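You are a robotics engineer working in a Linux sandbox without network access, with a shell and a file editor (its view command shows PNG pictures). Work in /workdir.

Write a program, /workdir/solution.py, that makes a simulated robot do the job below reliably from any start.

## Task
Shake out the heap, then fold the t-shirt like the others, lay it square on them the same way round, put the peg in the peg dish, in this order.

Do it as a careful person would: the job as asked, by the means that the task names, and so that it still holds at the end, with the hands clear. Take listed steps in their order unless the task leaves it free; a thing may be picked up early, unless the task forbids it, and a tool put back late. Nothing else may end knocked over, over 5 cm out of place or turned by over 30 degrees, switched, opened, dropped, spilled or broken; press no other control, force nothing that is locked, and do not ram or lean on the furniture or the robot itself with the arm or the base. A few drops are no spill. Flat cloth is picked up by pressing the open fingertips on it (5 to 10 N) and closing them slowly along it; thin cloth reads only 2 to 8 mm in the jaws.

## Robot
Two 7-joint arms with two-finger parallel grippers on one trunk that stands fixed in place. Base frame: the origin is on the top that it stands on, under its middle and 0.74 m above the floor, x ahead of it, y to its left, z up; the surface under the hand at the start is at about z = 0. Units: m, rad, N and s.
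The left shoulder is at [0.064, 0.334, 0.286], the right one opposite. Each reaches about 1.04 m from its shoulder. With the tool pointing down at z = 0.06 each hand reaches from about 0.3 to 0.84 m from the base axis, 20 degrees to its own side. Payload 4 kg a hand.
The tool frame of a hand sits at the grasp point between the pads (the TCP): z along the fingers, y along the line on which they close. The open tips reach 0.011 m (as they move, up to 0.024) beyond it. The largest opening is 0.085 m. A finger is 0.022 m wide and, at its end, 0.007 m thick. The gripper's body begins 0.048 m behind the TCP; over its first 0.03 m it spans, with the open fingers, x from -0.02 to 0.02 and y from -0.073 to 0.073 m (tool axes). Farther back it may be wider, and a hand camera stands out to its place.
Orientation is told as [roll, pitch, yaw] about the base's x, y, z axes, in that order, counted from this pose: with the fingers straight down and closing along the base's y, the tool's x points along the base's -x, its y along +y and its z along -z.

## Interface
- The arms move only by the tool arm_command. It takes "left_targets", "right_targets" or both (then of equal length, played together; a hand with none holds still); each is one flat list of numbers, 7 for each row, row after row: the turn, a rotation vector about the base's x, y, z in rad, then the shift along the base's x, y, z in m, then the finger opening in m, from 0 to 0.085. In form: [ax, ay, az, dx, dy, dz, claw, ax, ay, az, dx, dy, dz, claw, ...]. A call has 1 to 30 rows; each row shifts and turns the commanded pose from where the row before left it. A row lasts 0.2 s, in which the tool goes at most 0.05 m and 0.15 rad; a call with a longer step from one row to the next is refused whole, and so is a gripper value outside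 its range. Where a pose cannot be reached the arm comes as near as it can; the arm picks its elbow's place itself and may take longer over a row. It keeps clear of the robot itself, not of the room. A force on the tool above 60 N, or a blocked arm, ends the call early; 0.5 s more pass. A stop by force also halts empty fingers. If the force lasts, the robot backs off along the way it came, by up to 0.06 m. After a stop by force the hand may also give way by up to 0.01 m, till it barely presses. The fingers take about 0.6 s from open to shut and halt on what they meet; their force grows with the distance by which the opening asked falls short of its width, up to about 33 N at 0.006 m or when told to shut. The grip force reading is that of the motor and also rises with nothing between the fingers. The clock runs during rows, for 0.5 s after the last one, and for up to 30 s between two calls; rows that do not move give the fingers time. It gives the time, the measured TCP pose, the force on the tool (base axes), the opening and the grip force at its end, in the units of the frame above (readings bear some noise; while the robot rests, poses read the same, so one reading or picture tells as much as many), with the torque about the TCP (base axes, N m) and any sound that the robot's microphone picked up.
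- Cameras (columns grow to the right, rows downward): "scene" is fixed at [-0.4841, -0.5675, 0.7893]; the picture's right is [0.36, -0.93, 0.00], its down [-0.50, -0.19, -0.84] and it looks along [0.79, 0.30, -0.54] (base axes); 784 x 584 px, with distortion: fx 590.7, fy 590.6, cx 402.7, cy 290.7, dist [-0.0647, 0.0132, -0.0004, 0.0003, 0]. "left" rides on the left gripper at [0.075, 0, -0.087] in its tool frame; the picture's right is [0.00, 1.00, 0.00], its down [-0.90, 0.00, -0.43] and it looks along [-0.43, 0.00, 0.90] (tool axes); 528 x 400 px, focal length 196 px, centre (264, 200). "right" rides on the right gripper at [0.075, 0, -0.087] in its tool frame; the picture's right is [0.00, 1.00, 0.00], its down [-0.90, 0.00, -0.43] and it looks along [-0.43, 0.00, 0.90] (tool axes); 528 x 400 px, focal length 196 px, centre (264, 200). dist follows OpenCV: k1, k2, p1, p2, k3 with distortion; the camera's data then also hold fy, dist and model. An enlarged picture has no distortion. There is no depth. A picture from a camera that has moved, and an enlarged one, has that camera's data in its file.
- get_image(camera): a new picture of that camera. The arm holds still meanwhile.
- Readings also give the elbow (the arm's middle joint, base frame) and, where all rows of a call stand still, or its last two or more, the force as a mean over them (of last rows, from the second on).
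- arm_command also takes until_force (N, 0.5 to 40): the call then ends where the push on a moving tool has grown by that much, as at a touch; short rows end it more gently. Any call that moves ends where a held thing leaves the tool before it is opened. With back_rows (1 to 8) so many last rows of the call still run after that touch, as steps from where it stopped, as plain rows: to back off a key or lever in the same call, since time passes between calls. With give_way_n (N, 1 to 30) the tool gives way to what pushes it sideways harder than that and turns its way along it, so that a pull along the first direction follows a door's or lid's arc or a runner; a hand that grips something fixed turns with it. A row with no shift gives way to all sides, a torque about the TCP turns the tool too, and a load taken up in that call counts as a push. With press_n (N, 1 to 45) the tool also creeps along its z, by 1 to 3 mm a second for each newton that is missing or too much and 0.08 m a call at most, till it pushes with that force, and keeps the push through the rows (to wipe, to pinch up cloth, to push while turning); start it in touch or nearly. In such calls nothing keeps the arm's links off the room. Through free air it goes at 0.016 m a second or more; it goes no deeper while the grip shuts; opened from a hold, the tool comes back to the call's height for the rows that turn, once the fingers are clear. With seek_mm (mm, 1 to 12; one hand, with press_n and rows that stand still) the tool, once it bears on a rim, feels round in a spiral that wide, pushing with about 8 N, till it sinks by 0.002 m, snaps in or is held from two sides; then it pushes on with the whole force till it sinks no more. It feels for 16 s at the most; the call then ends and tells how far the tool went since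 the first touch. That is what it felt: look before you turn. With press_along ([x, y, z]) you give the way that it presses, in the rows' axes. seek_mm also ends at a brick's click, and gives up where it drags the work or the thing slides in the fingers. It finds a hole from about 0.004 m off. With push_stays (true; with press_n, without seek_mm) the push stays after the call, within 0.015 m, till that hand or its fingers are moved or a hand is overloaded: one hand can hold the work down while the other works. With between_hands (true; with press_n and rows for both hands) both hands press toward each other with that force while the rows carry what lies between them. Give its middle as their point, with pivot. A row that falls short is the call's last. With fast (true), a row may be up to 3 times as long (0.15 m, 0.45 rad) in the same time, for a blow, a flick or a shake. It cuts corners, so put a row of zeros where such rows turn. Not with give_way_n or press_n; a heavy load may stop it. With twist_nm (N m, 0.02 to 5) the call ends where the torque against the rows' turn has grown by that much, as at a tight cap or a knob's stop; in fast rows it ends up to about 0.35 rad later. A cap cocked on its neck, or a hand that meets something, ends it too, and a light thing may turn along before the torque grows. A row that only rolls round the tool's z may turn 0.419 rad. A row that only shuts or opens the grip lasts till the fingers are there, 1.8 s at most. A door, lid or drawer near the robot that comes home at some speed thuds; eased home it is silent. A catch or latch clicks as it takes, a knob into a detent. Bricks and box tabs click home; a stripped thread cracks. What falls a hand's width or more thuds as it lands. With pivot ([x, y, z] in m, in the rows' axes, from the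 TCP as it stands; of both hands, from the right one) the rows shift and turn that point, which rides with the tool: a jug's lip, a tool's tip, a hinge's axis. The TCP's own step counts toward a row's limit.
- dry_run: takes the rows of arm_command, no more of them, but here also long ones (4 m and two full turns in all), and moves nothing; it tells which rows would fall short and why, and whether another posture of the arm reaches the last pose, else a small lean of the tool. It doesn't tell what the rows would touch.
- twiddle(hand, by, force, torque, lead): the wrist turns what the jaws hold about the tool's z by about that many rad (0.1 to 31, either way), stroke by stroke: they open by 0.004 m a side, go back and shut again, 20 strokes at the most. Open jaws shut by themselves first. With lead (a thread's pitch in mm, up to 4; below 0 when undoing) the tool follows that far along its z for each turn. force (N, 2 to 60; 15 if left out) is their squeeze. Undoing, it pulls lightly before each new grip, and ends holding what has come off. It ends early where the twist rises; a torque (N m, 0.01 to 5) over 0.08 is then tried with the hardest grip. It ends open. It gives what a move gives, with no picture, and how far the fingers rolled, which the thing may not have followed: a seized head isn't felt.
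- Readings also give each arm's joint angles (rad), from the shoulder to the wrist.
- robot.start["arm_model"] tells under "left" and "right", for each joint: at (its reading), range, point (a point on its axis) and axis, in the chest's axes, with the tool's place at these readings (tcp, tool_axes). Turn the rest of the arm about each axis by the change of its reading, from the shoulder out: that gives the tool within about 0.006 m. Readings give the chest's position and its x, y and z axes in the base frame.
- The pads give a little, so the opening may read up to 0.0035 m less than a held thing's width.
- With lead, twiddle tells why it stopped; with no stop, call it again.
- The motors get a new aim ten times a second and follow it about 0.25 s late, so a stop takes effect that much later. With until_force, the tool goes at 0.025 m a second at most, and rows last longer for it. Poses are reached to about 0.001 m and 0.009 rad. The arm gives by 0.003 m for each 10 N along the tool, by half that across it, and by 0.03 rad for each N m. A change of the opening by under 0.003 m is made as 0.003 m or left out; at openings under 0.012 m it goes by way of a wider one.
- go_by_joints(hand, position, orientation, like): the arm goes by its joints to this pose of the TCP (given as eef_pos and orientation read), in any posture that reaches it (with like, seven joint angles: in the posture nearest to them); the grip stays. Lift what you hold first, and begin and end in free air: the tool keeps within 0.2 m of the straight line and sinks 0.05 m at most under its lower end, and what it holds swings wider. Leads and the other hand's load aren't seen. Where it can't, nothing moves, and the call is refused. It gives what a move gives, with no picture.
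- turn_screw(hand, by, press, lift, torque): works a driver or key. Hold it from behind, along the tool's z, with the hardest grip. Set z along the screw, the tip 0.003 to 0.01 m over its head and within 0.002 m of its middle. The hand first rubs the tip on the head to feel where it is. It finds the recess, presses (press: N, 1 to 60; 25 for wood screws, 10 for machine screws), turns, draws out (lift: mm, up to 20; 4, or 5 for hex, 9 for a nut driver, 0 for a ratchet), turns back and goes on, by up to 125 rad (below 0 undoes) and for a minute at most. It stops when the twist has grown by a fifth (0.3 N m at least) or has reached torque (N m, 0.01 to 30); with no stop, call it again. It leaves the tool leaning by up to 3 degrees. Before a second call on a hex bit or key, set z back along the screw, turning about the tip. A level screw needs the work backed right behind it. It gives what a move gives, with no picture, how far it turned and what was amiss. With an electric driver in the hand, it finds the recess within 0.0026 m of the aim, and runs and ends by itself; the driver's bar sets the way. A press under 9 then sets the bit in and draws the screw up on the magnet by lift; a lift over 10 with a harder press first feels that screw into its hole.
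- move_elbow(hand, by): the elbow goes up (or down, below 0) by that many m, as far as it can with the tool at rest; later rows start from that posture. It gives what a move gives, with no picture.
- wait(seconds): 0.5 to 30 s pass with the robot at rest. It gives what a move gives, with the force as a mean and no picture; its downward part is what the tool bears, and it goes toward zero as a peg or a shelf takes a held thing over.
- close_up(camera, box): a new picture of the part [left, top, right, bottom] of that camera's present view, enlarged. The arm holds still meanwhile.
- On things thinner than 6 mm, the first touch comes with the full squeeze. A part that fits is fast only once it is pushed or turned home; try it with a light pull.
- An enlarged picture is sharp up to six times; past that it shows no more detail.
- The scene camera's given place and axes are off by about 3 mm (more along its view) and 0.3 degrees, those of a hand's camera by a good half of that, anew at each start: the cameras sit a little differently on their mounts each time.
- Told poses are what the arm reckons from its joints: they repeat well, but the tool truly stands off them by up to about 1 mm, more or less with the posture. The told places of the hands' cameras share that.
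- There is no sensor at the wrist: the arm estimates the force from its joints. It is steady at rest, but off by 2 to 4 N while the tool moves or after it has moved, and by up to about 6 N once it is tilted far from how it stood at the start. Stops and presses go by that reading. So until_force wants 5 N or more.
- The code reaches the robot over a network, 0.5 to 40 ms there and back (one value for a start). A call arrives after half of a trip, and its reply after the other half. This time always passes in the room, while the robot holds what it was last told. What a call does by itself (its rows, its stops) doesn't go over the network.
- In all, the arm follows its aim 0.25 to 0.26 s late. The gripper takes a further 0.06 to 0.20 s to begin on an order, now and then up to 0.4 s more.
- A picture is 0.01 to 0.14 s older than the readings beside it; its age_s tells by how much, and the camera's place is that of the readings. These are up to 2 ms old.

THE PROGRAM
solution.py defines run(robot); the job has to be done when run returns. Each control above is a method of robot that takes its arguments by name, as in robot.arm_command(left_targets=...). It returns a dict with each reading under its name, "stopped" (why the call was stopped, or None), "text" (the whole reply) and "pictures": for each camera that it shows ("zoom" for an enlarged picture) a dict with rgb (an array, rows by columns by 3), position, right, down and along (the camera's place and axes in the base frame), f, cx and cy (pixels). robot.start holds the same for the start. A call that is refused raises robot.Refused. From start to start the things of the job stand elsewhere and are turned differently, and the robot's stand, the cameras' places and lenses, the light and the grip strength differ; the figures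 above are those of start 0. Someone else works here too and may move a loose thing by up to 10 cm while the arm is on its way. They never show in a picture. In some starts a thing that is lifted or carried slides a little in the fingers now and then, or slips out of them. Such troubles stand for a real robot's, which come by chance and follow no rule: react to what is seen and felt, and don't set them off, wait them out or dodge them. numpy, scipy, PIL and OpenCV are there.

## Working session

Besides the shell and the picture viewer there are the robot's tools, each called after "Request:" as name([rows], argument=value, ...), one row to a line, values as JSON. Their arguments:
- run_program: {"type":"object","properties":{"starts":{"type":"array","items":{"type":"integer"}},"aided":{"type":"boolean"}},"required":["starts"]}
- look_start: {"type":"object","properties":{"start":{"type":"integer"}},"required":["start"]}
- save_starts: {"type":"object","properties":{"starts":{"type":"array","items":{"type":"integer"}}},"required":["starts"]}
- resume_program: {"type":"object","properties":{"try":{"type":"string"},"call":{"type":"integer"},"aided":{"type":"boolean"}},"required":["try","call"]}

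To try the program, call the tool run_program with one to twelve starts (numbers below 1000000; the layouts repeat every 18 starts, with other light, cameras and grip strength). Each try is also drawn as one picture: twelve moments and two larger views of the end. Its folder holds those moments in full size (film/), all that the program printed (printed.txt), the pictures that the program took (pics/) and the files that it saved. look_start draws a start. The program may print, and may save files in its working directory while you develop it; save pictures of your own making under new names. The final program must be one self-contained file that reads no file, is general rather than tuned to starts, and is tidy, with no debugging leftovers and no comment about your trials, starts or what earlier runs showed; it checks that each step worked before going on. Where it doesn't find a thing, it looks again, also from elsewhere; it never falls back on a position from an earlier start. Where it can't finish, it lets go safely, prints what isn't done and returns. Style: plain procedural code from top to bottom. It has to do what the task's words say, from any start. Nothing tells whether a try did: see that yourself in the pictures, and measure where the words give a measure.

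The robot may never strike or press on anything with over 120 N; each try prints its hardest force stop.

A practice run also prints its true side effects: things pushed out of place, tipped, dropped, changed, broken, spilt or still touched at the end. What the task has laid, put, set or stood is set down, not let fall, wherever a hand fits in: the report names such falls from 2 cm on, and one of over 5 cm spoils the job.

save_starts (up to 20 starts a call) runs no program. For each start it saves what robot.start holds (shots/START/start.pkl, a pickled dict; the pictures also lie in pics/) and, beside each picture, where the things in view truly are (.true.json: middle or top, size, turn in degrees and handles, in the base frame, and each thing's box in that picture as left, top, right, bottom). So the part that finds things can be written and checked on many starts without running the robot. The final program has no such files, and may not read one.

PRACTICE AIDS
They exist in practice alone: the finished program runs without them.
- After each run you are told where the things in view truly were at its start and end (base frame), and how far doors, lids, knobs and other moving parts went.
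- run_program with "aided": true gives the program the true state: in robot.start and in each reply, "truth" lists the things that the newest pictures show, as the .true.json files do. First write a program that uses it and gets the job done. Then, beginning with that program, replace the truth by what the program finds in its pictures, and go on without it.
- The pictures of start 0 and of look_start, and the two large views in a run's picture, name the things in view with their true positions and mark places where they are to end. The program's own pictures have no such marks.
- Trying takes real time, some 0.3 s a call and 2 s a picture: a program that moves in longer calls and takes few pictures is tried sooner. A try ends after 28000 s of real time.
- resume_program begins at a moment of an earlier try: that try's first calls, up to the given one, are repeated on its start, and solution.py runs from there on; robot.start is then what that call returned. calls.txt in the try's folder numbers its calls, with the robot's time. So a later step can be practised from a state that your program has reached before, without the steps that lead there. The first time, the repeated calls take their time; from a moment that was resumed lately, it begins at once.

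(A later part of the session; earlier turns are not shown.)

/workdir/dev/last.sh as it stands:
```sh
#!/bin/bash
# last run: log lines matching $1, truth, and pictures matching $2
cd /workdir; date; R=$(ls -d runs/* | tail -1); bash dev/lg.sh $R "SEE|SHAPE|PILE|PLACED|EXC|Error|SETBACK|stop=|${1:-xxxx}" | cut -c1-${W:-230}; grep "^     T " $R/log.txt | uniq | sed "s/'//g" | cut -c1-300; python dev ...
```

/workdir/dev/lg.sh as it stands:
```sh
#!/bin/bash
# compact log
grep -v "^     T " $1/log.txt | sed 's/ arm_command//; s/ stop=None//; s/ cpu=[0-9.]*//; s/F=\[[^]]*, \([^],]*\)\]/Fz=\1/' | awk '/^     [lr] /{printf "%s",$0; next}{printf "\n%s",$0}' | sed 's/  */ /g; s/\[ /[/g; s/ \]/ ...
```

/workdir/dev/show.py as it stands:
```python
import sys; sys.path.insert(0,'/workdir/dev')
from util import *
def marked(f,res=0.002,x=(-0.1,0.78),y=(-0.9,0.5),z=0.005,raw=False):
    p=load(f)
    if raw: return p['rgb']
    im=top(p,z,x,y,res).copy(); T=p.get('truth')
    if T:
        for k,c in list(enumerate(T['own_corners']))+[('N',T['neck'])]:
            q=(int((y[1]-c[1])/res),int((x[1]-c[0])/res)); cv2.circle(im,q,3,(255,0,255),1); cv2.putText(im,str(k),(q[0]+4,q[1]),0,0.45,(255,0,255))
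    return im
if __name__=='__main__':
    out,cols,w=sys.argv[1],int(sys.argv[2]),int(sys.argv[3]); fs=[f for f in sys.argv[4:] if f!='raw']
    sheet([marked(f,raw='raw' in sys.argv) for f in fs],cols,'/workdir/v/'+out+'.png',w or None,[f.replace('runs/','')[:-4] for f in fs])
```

Request:
resume_program(try="022_start23", call=69, aided=true)

```text
start 23: the program ran to its end; ended at 174 s after 12 calls; force stops 0; side effects: none; picture: runs/025_start23/film.png
truly, at the start (base frame, m): blue work t-shirt middle [0.169, -0.085, 0.041], its own corners (two of the hem, then the upper outer ends) [[0.074, -0.097, 0.009], [0.177, -0.063, 0.001], [0.082, -0.192, 0.008], [0.095, -0.021, 0.001]], the middle of its top edge [0.274, -0.119, 0.004], 12% lying open; peg middle [0.449, -0.557, 0.009], turned -61.0 degrees; peg dish top [0.498, -0.689, 0.004], turned -61.0 degrees; peg dish middle [0.498, -0.689, 0.015], turned -61.0 degrees; folded work t-shirt middle [0.175, -0.601, 0.033], turned -86.0 degrees; folded work t-shirt middle [0.188, -0.593, 0.013], turned -88.0 degrees; shirt tray middle [0.18, -0.598, 0.013], turned -87.0 degrees
truly, at the end (base frame, m): blue work t-shirt middle [0.155, -0.598, 0.055], its own corners (two of the hem, then the upper outer ends) [[0.299, -0.532, 0.051], [0.317, -0.667, 0.053], [0.119, -0.559, 0.049], [0.205, -0.641, 0.053]], the middle of its top edge [0.339, -0.597, 0.045], 29% lying open; peg middle [0.449, -0.557, 0.009], turned -61.0 degrees; peg dish top [0.498, -0.689, 0.004], turned -61.0 degrees; folded work t-shirt middle [0.175, -0.601, 0.033], turned -86.0 degrees; folded work t-shirt middle [0.188, -0.593, 0.013], turned -88.0 degrees; shirt tray middle [0.18, -0.598, 0.013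], turned -87.0 degrees; laundry tote middle [0.521, 0.405, 0.423], turned -93.0 degrees
```

```bash
cd /workdir; bash dev/last.sh "go |pinch|sweep| rows"
```

```text
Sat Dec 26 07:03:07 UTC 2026
#70 [81s t=157.6] go rows=5 l [0.33 -0.464 0.092] o=[-0.01 -0.57 1.77] Fz=-0.9 w=0.0085 f=32.8 q=[1.15 1.17 -0.05 0.72 -0.26 0.75 0.36] r [0.344 -0.708 0.095] o=[0.02 -0.14 1.63] Fz=-1.8 w=0.01 f=29.3 q=[-0.62 0.59 0.38 1.86 -0.24
#71 [100s t=159.4] sweep_off rows=6 l [0.371 -0.46 0.14] o=[0.01 -0.58 1.77] Fz=-0.5 w=0.0303 f=0.1 q=[1.1 1.15 -0.05 0.6 -0.25 0.88 0.38] r [0.384 -0.706 0.145] o=[0.04 -0.14 1.63] Fz=-0.4 w=0.0296 f=0.0 q=[-0.55 0.55 0.4 1.73 -0
#72 [107s t=161.9] peek>view_tray rows=6 l [0.19 0.117 0.381] o=[-0.32 0.34 2.] Fz=-1.1 w=0.0847 f=0.1 q=[0.97 0.17 0.04 1.53 -0.07 1.89 0.2] r [0.261 -0.596 0.42] o=[0.1 -0.01 3.13] Fz=-1.7 w=0.0851 f=0.1 q=[-1.56 0.02 -0.57 1.48
PLACED ((array([0.397, -0.585]), array([-0.997, -0.077])), np.float64(0.4026566706378815)) [0.125 0.085]
#75 [120s t=164.8] pinch rows=11 r [0.085 -0.606 0.069] o=[-0.01 0.22 1.63] Fz=3.3 w=0.05 f=0.7 q=[-1.65 0.52 -0.2 2.17 0.14 0.68 -0.17]
#76 [158s t=168.2] pinch rows=8 r [0.085 -0.606 0.073] o=[-0.01 0.22 1.63] Fz=0.4 w=0.0037 f=32.8 q=[-1.64 0.51 -0.2 2.17 0.13 0.7 -0.17]
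#77 [177s t=169.8] rows=5 r [0.01 -0.61 0.081] o=[-0.04 0.21 1.63] Fz=-0.6 w=0.0037 f=32.6 q=[-1.79 0.5 -0.14 2.14 0.18 0.73 0.]
#78 [193s t=171.7] sweep_off rows=6 r [-0.03 -0.613 0.131] o=[-0.04 0.2 1.63] Fz=-1.5 w=0.0303 f=0.2 q=[-1.92 0.38 -0.16 2.08 0.18 0.88 0.12]
#79 [196s t=173.4] peek>view_tray rows=6 l [0.19 0.118 0.38] o=[-0.31 0.28 2.] Fz=-0.6 w=0.0847 f=0.0 q=[0.96 0.14 0.04 1.56 -0.08 1.86 0.21] r [0.261 -0.597 0.42] o=[0.1 -0. 3.13] Fz=-0.4 w=0.0851 f=0.1 q=[-1.55 0.03 -0.57 1.48 -
PLACED ((array([0.358, -0.58]), array([-0.994, -0.11])), np.float64(0.38673119757390767)) [0.206 0.074]
     T {centre: [0.222, -0.595, 0.055], top_z: 0.087, own_corners: [[0.358, -0.528, 0.053], [0.374, -0.665, 0.042], [0.183, -0.556, 0.048], [0.27, -0.638, 0.054]], lies_open: 0.27, neck: [0.366, -0.599, 0.019]}
     T {centre: [0.155, -0.598, 0.055], top_z: 0.087, own_corners: [[0.299, -0.532, 0.051], [0.317, -0.667, 0.053], [0.119, -0.559, 0.049], [0.205, -0.641, 0.053]], lies_open: 0.29, neck: [0.339, -0.597, 0.045]}
```

View /workdir/v/a.png

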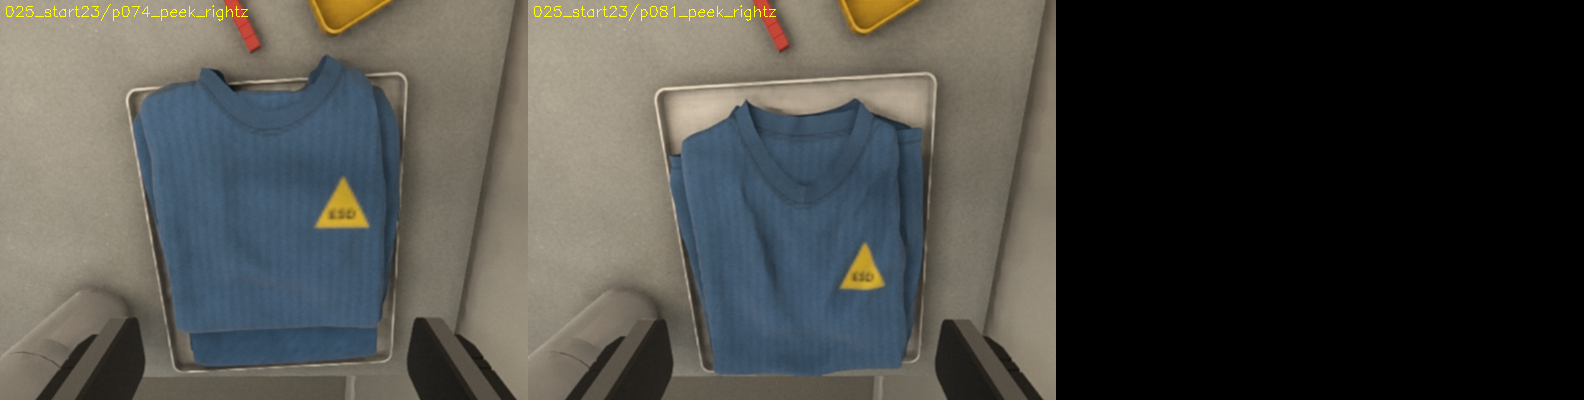

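```bash
cd /workdir; grep -l fold_sides runs/*/log.txt; for r in $(grep -l fold_sides runs/*/log.txt); do d=$(dirname $r); awk -v d=$d '/fold_sides/{f=1} f&&/close_up/{split($1,a,"#"); printf "%s/p%03d\n", d, a[2]; f=0}' $r; done; cat dev/t4.py | head -30; sed -n 1,70p src_v2/f_job.py
```

```text
runs/010_start23/log.txt
runs/010_start25/log.txt
runs/010_start23/p048
runs/010_start25/p064
import sys; sys.path.insert(0,'/workdir/dev'); from util import *
exec(''.join(open('/workdir/src/'+f).read() for f in ('a_motion.py','b_vision.py','c_unfold.py','d_fold.py','f_job.py')))
np.set_printoptions(precision=3,suppress=True,linewidth=200)
V='-v' in sys.argv
def log(*a):
    if V: print('    ',*a)
for name in 'fold_hem lay_open fold_side take_heap draw_out pinch'.split():
    globals()[name]=(lambda name: lambda *a: print('  ->',name,*[np.round(x,3) if isinstance(x,float) else x for x in a]))(name)
for f in [a for a in sys.argv[1:] if a!='-v']:
    p=load(f); state['corner']=p['corner']; print(f[5:-4],end='\n' if V else '')
    look=lambda: (p,shirt_mask(p))
    r=advance()
    if r: print('  -> folded',r)
def look():
    """The plan of the free table and the shirt's patch in it."""
    picture = overview()
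    cloth = points_of(shirt_mask(picture))
    if len(cloth) < 1000:
        raise Setback('the shirt is not in sight')
    picture = enlarge('right', picture, cloth)
    return picture, shirt_mask(picture)


def advance():
    """Look at the shirt and do the next thing that it needs; returns its axis once it is folded."""
    picture, mask = look()
    border, cloth = outline_of(mask), points_of(mask)
    area = len(cloth) * CELL ** 2
    collar = find_collar(border)
    log('SEE area', round(area, 3), 'collar', collar)
    if collar:
        logo = colour_mask(plan_view(picture, 0.005), 'yellow')[mask].sum() > 100
        axis, length, flaw = folded_shape(border, collar)
        log('SEE logo', logo, 'shape', axis, length, flaw)
        if logo and flaw < 0.04 and abs(length - FOLDED_LENGTH) < 0.05:
            return axis
        if logo and flaw < 0.04 and abs(length - SHIRT_LENGTH) < 0.035:
            return fold_in_half(axis)
        corner = find_hem_corner(border, collar)
        shoulder = corner and shoulder_spot(border, collar, corner[1])
        log('SEE corner', corner, corner and on_shirt(collar, border[corner[0]]), 'shoulder', shoulder)
        if shoulder is not None:
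            hem = square_hem(border, collar, *corner)
            log('SEE hem', hem, 'neck', neckline_depth(picture, collar, corner[1]))
            if hem is None:
                tip = end_of(cloth[np.linalg.norm(cloth - border[corner[0]], axis=1) < 0.06], collar[1])
                return lay_open(tip, shoulder, SHIRT_LENGTH - 0.09, True)
            if logo or neckline_depth(picture, collar, corner[1]) > 0.01:
                return fold_sides(shoulder, hem)
            return lay_open(hem, shoulder, np.linalg.norm(hem - shoulder), False)
    loose = find_loose_corner(border, cloth)
    log('SEE loose', loose)
    if loose and area > 0.16:
        corner, way = loose
        shoulder = end_of(cloth, [0.5, -np.sign(way[1])])
        hem = corner + (BODY_HALF - FOLDED_HALF) * way - INSET * np.sign(way[1]) * across(way)
        return lay_open(shoulder, hem, np.clip(np.linalg.norm(shoulder - hem) - 0.01, 0.5, 0.6), True)
    if area < 0.06:
        take_heap()
        return draw_out('right', 0.58)
    tips = list(border[corners_of(border, 15, 1.0)]) or list(border)
    tip = loose[0] if loose else max(tips, key=lambda point: np.linalg.norm(point - cloth.mean(0)) - point[1] / 4)
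    tip = end_of(cloth[np.linalg.norm(cloth - tip, axis=1) < 0.06], unit(tip - cloth.mean(0)))
    hand = 'left' if tip[1] > work_middle() + 0.1 else 'right'
    pinch({hand: (tip, jaw_yaw(hand, tip, across(tip - SHOULDER[hand][:2])))})
    return draw_out(hand, 0.78)


def put_down():
    """Lay whatever the hands still hold on the table and open them."""
    holding = [hand for hand in HANDS if holds(hand) and state[hand][2] > 0.12]
    if len(holding) == 2:
        span = np.linalg.norm(state['left'][:2] - state['right'][:2])
        y = work_middle() + min(span / 2, 0.28)
        play(carry(span, [(0.3, y, 0.45), (0.5, y, 0.05)], 0.35))
    elif holding:
        hand, free = holding[0], OTHER[holding[0]]
        points = [to([0.33, work_middle()], z=0.55), to([0.48, work_middle()], z=0.07, firm=STEADY)]
        move(**{hand: points, free: [rising(free), parked(free)]})
    let_go(*HANDS)
```

```bash
cd /workdir; grep -E "^SEE|SETBACK" runs/010_start2*/log.txt | cut -c6-170 | sed 's/array//g; s/np.float64//g; s/np.int64//g' | grep -E "area|hem|SETB|loose" ; python dev/show.py a 4 390 $(ls runs/010_start2[3570]/p*z.pkl)
```

```text
010_start20/log.txt:SEE area 0.042 collar None
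010_start20/log.txt:SEE loose None
010_start20/log.txt:SEE area 0.189 collar None
010_start20/log.txt:SEE loose (([ 0.314, -0.161]), ([ 0.811, -0.586]))
010_start20/log.txt:SEE area 0.254 collar None
010_start20/log.txt:SEE loose None
010_start20/log.txt:SEE area 0.126 collar None
010_start20/log.txt:SEE loose None
010_start23/log.txt:SEE area 0.043 collar None
010_start23/log.txt:SEE loose None
010_start23/log.txt:SEE area 0.191 collar None
010_start23/log.txt:SEE loose (([ 0.343, -0.171]), ([ 0.799, -0.601]))
010_start23/log.txt:SEE area 0.264 collar (([0.533, 0.262]), ([-0.027, -1.   ]))
010_start23/log.txt:SEE hem [ 0.425 -0.397]
010_start23/log.txt:SEE area 0.259 collar (([0.536, 0.278]), ([ 0.043, -0.999]))
010_start23/log.txt:SEE hem [ 0.425 -0.392]
010_start23/log.txt:SEE area 0.176 collar (([0.444, 0.268]), ([ 0.013, -1.   ]))
010_start23/log.txt:SEE hem [ 0.402 -0.398]
010_start23/log.txt:SEE area 0.22 collar (([0.549, 0.275]), ([ 0.137, -0.991]))
010_start23/log.txt:SEE hem [ 0.523 -0.402]
010_start23/log.txt:SEE area 0.254 collar (([0.548, 0.28 ]), ([ 0.066, -0.998]))
010_start23/log.txt:SEE hem [ 0.412 -0.381]
010_start25/log.txt:SEE area 0.044 collar None
010_start25/log.txt:SEE loose None
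010_start25/log.txt:SEE area 0.196 collar None
010_start25/log.txt:SEE loose (([ 0.331, -0.207]), ([ 0.763, -0.646]))
010_start25/log.txt:SEE area 0.267 collar (([0.512, 0.211]), ([ 0.004, -1.   ]))
010_start25/log.txt:SEE hem [ 0.451 -0.461]
010_start25/log.txt:SEE area 0.266 collar (([0.545, 0.24 ]), ([ 0.044, -0.999]))
010_start25/log.txt:SEE hem [ 0.415 -0.432]
010_start25/log.txt:SEE area 0.259 collar (([0.562, 0.244]), ([-0.055, -0.998]))
010_start25/log.txt:SEE hem [ 0.411 -0.426]
010_start25/log.txt:SEE area 0.263 collar (([0.548, 0.237]), ([ 0.081, -0.997]))
010_start25/log.txt:SEE hem [ 0.403 -0.436]
010_start27/log.txt:SEE area 0.048 collar None
010_start27/log.txt:SEE loose None
010_start27/log.txt:SEE area 0.169 collar None
010_start27/log.txt:SEE loose None
010_start27/log.txt:SEE area 0.19 collar (([0.289, 0.115]), ([ 0.855, -0.518]))
010_start27/log.txt:SEE loose (([ 0.296, -0.242]), ([ 0.697, -0.717]))
010_start27/log.txt:SEE area 0.143 collar None
010_start27/log.txt:SEE loose None
010_start27/log.txt:SETBACK stopped in row 10 (left hand): the arm was blocked (upper arm on something outside); the commanded pose is now the measured one
010_start27/log.txt:SEE area 0.065 collar None
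010_start27/log.txt:SEE loose None
010_start27/log.txt:SETBACK stopped in row 7 (left hand): the arm was blocked (upper arm on something outside); the commanded pose is now the measured one
```

View /workdir/v/a.png

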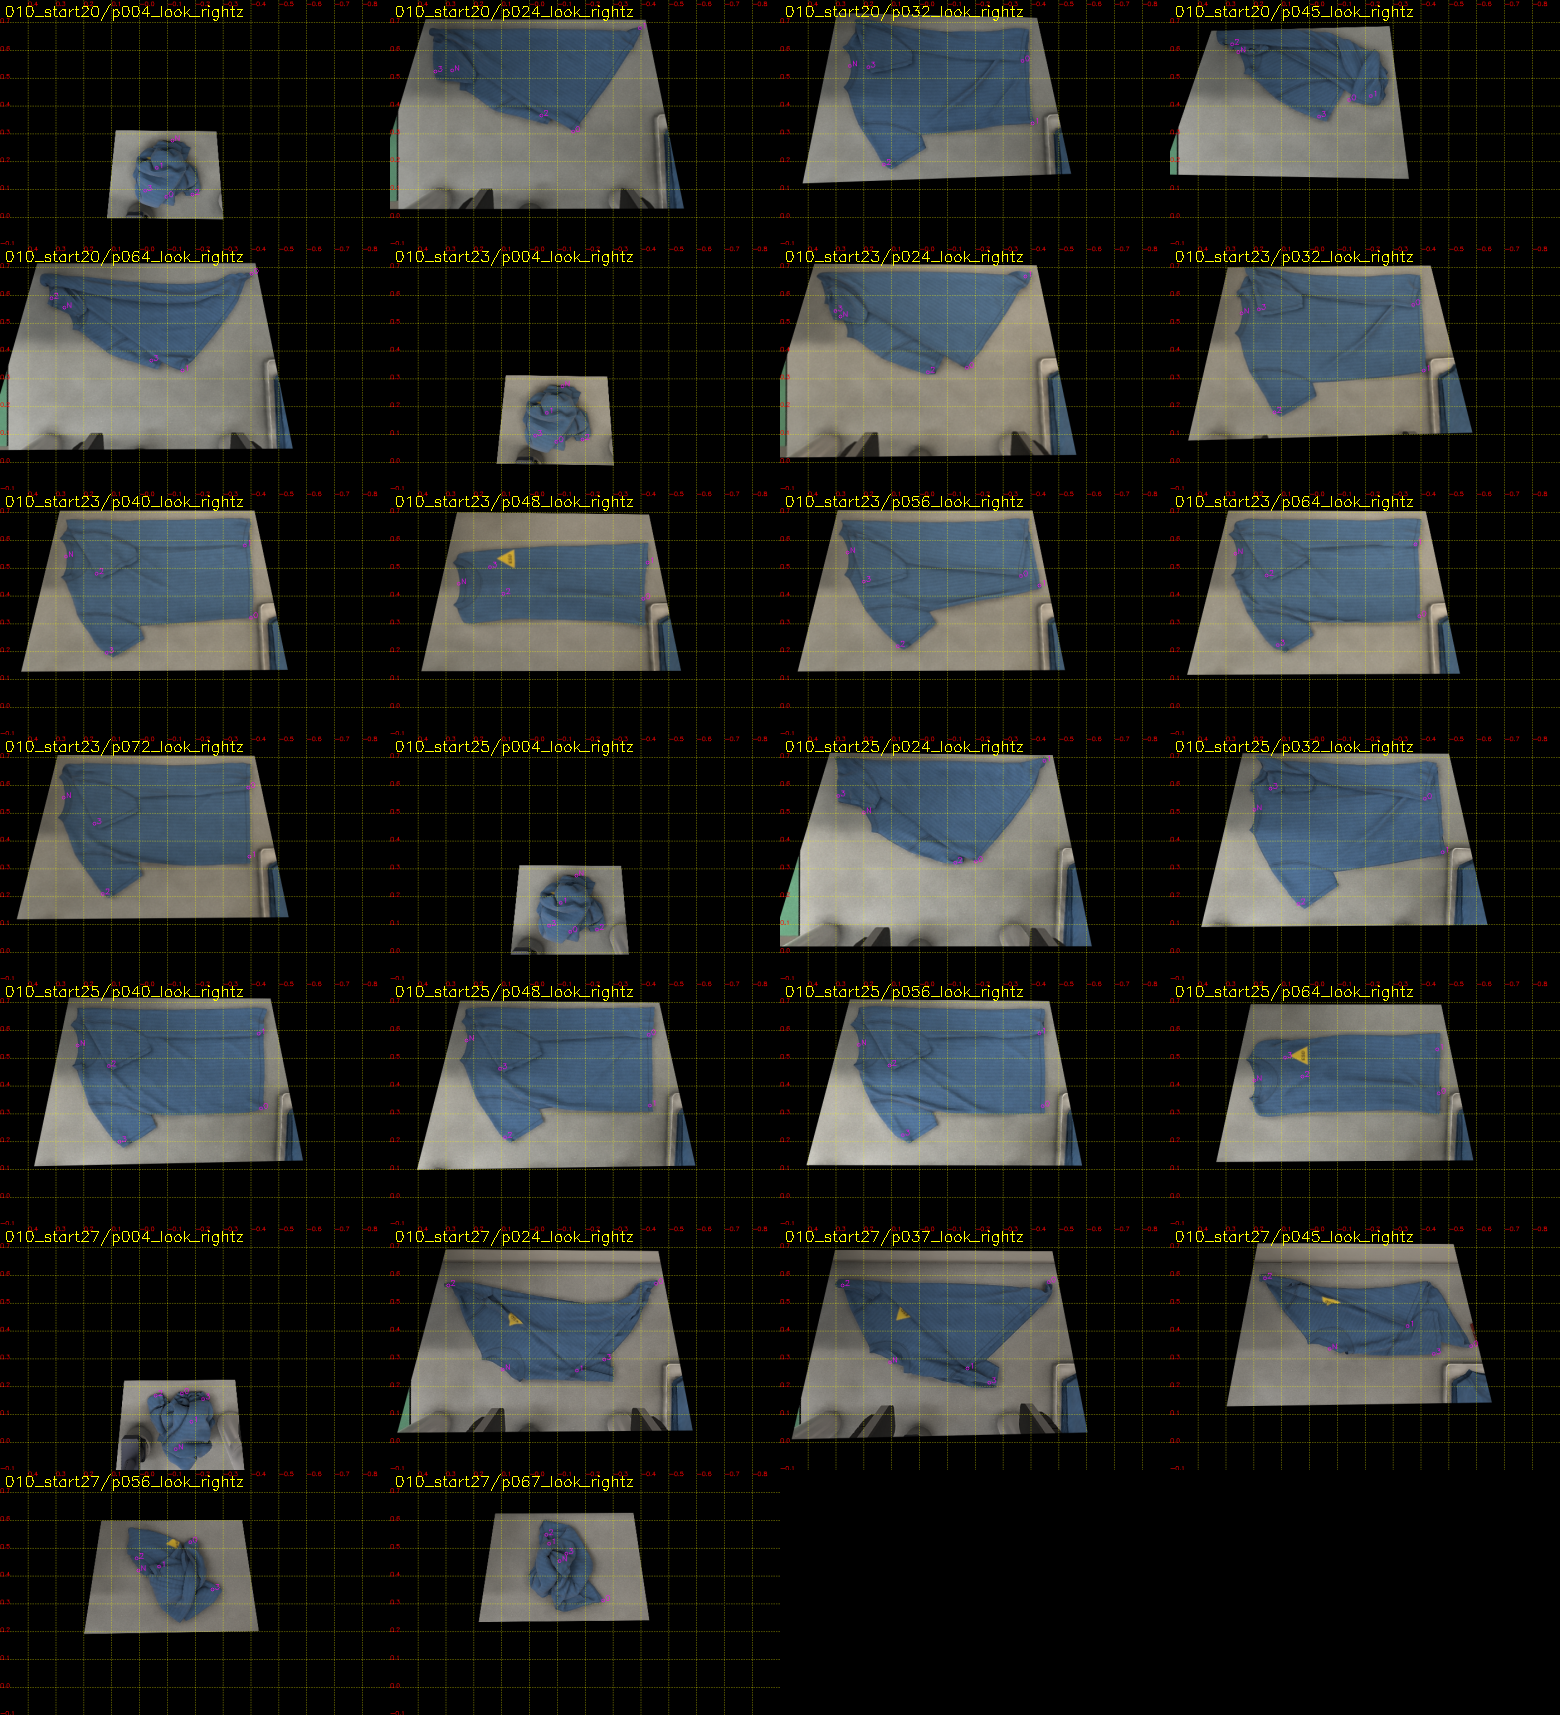

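```bash
cd /workdir; for d in runs/005* runs/008* runs/009* runs/010*; do echo $d $(stat -c %y $d/log.txt | cut -c12-19) $(grep -o "^#[0-9]* \[[0-9]*s t=[0-9.]*" $d/log.txt | tail -1); done; nproc; grep -n "fold_sides" runs/010_start23/log.txt | cut -c1-80; ls runs/010_start23/s040.st runs/010_start25/s056.st
```

```text
runs/005_start1 01:03:34
runs/005_start19 01:05:27
runs/005_start24 01:05:29
runs/005_start37 01:04:23
runs/005_start42 01:03:44
runs/005_start6 01:03:45
runs/008_start0 02:03:19 #21 [660s t=0.0
runs/008_start1 02:08:11 #27 [952s t=0.0
runs/008_start4 02:02:43 #21 [624s t=0.0
runs/008_start9 02:03:48 #21 [688s t=0.0
runs/009_start10 02:31:32 #29 [709s t=0.0
runs/009_start12 02:31:15 #29 [690s t=0.0
runs/009_start3 02:30:49 #29 [666s t=0.0
runs/009_start6 02:29:51 #27 [606s t=0.0
runs/010_start20 03:24:09 #64 [2063s t=0.0
runs/010_start23 03:20:27 #72 [1839s t=0.0
runs/010_start25 03:19:38 #64 [1790s t=0.0
runs/010_start27 03:21:09 #67 [1880s t=0.0
2
116:#41 [1073s t=102.7 cpu=0.10] arm_command advance>fold_sides>pinch_pair>pinch
119:#42 [1104s t=106.2 cpu=0.00] arm_command advance>fold_sides>pinch_pair>pinch
122:#43 [1154s t=110.2 cpu=0.10] arm_command advance>fold_sides rows=16 stop=Non
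125:#44 [1193s t=114.0 cpu=0.14] arm_command advance>fold_sides rows=16 stop=Non
128:#45 [1210s t=116.1 cpu=0.00] arm_command advance>fold_sides>lay_down_fold ro
runs/010_start23/s040.st
runs/010_start25/s056.st
```

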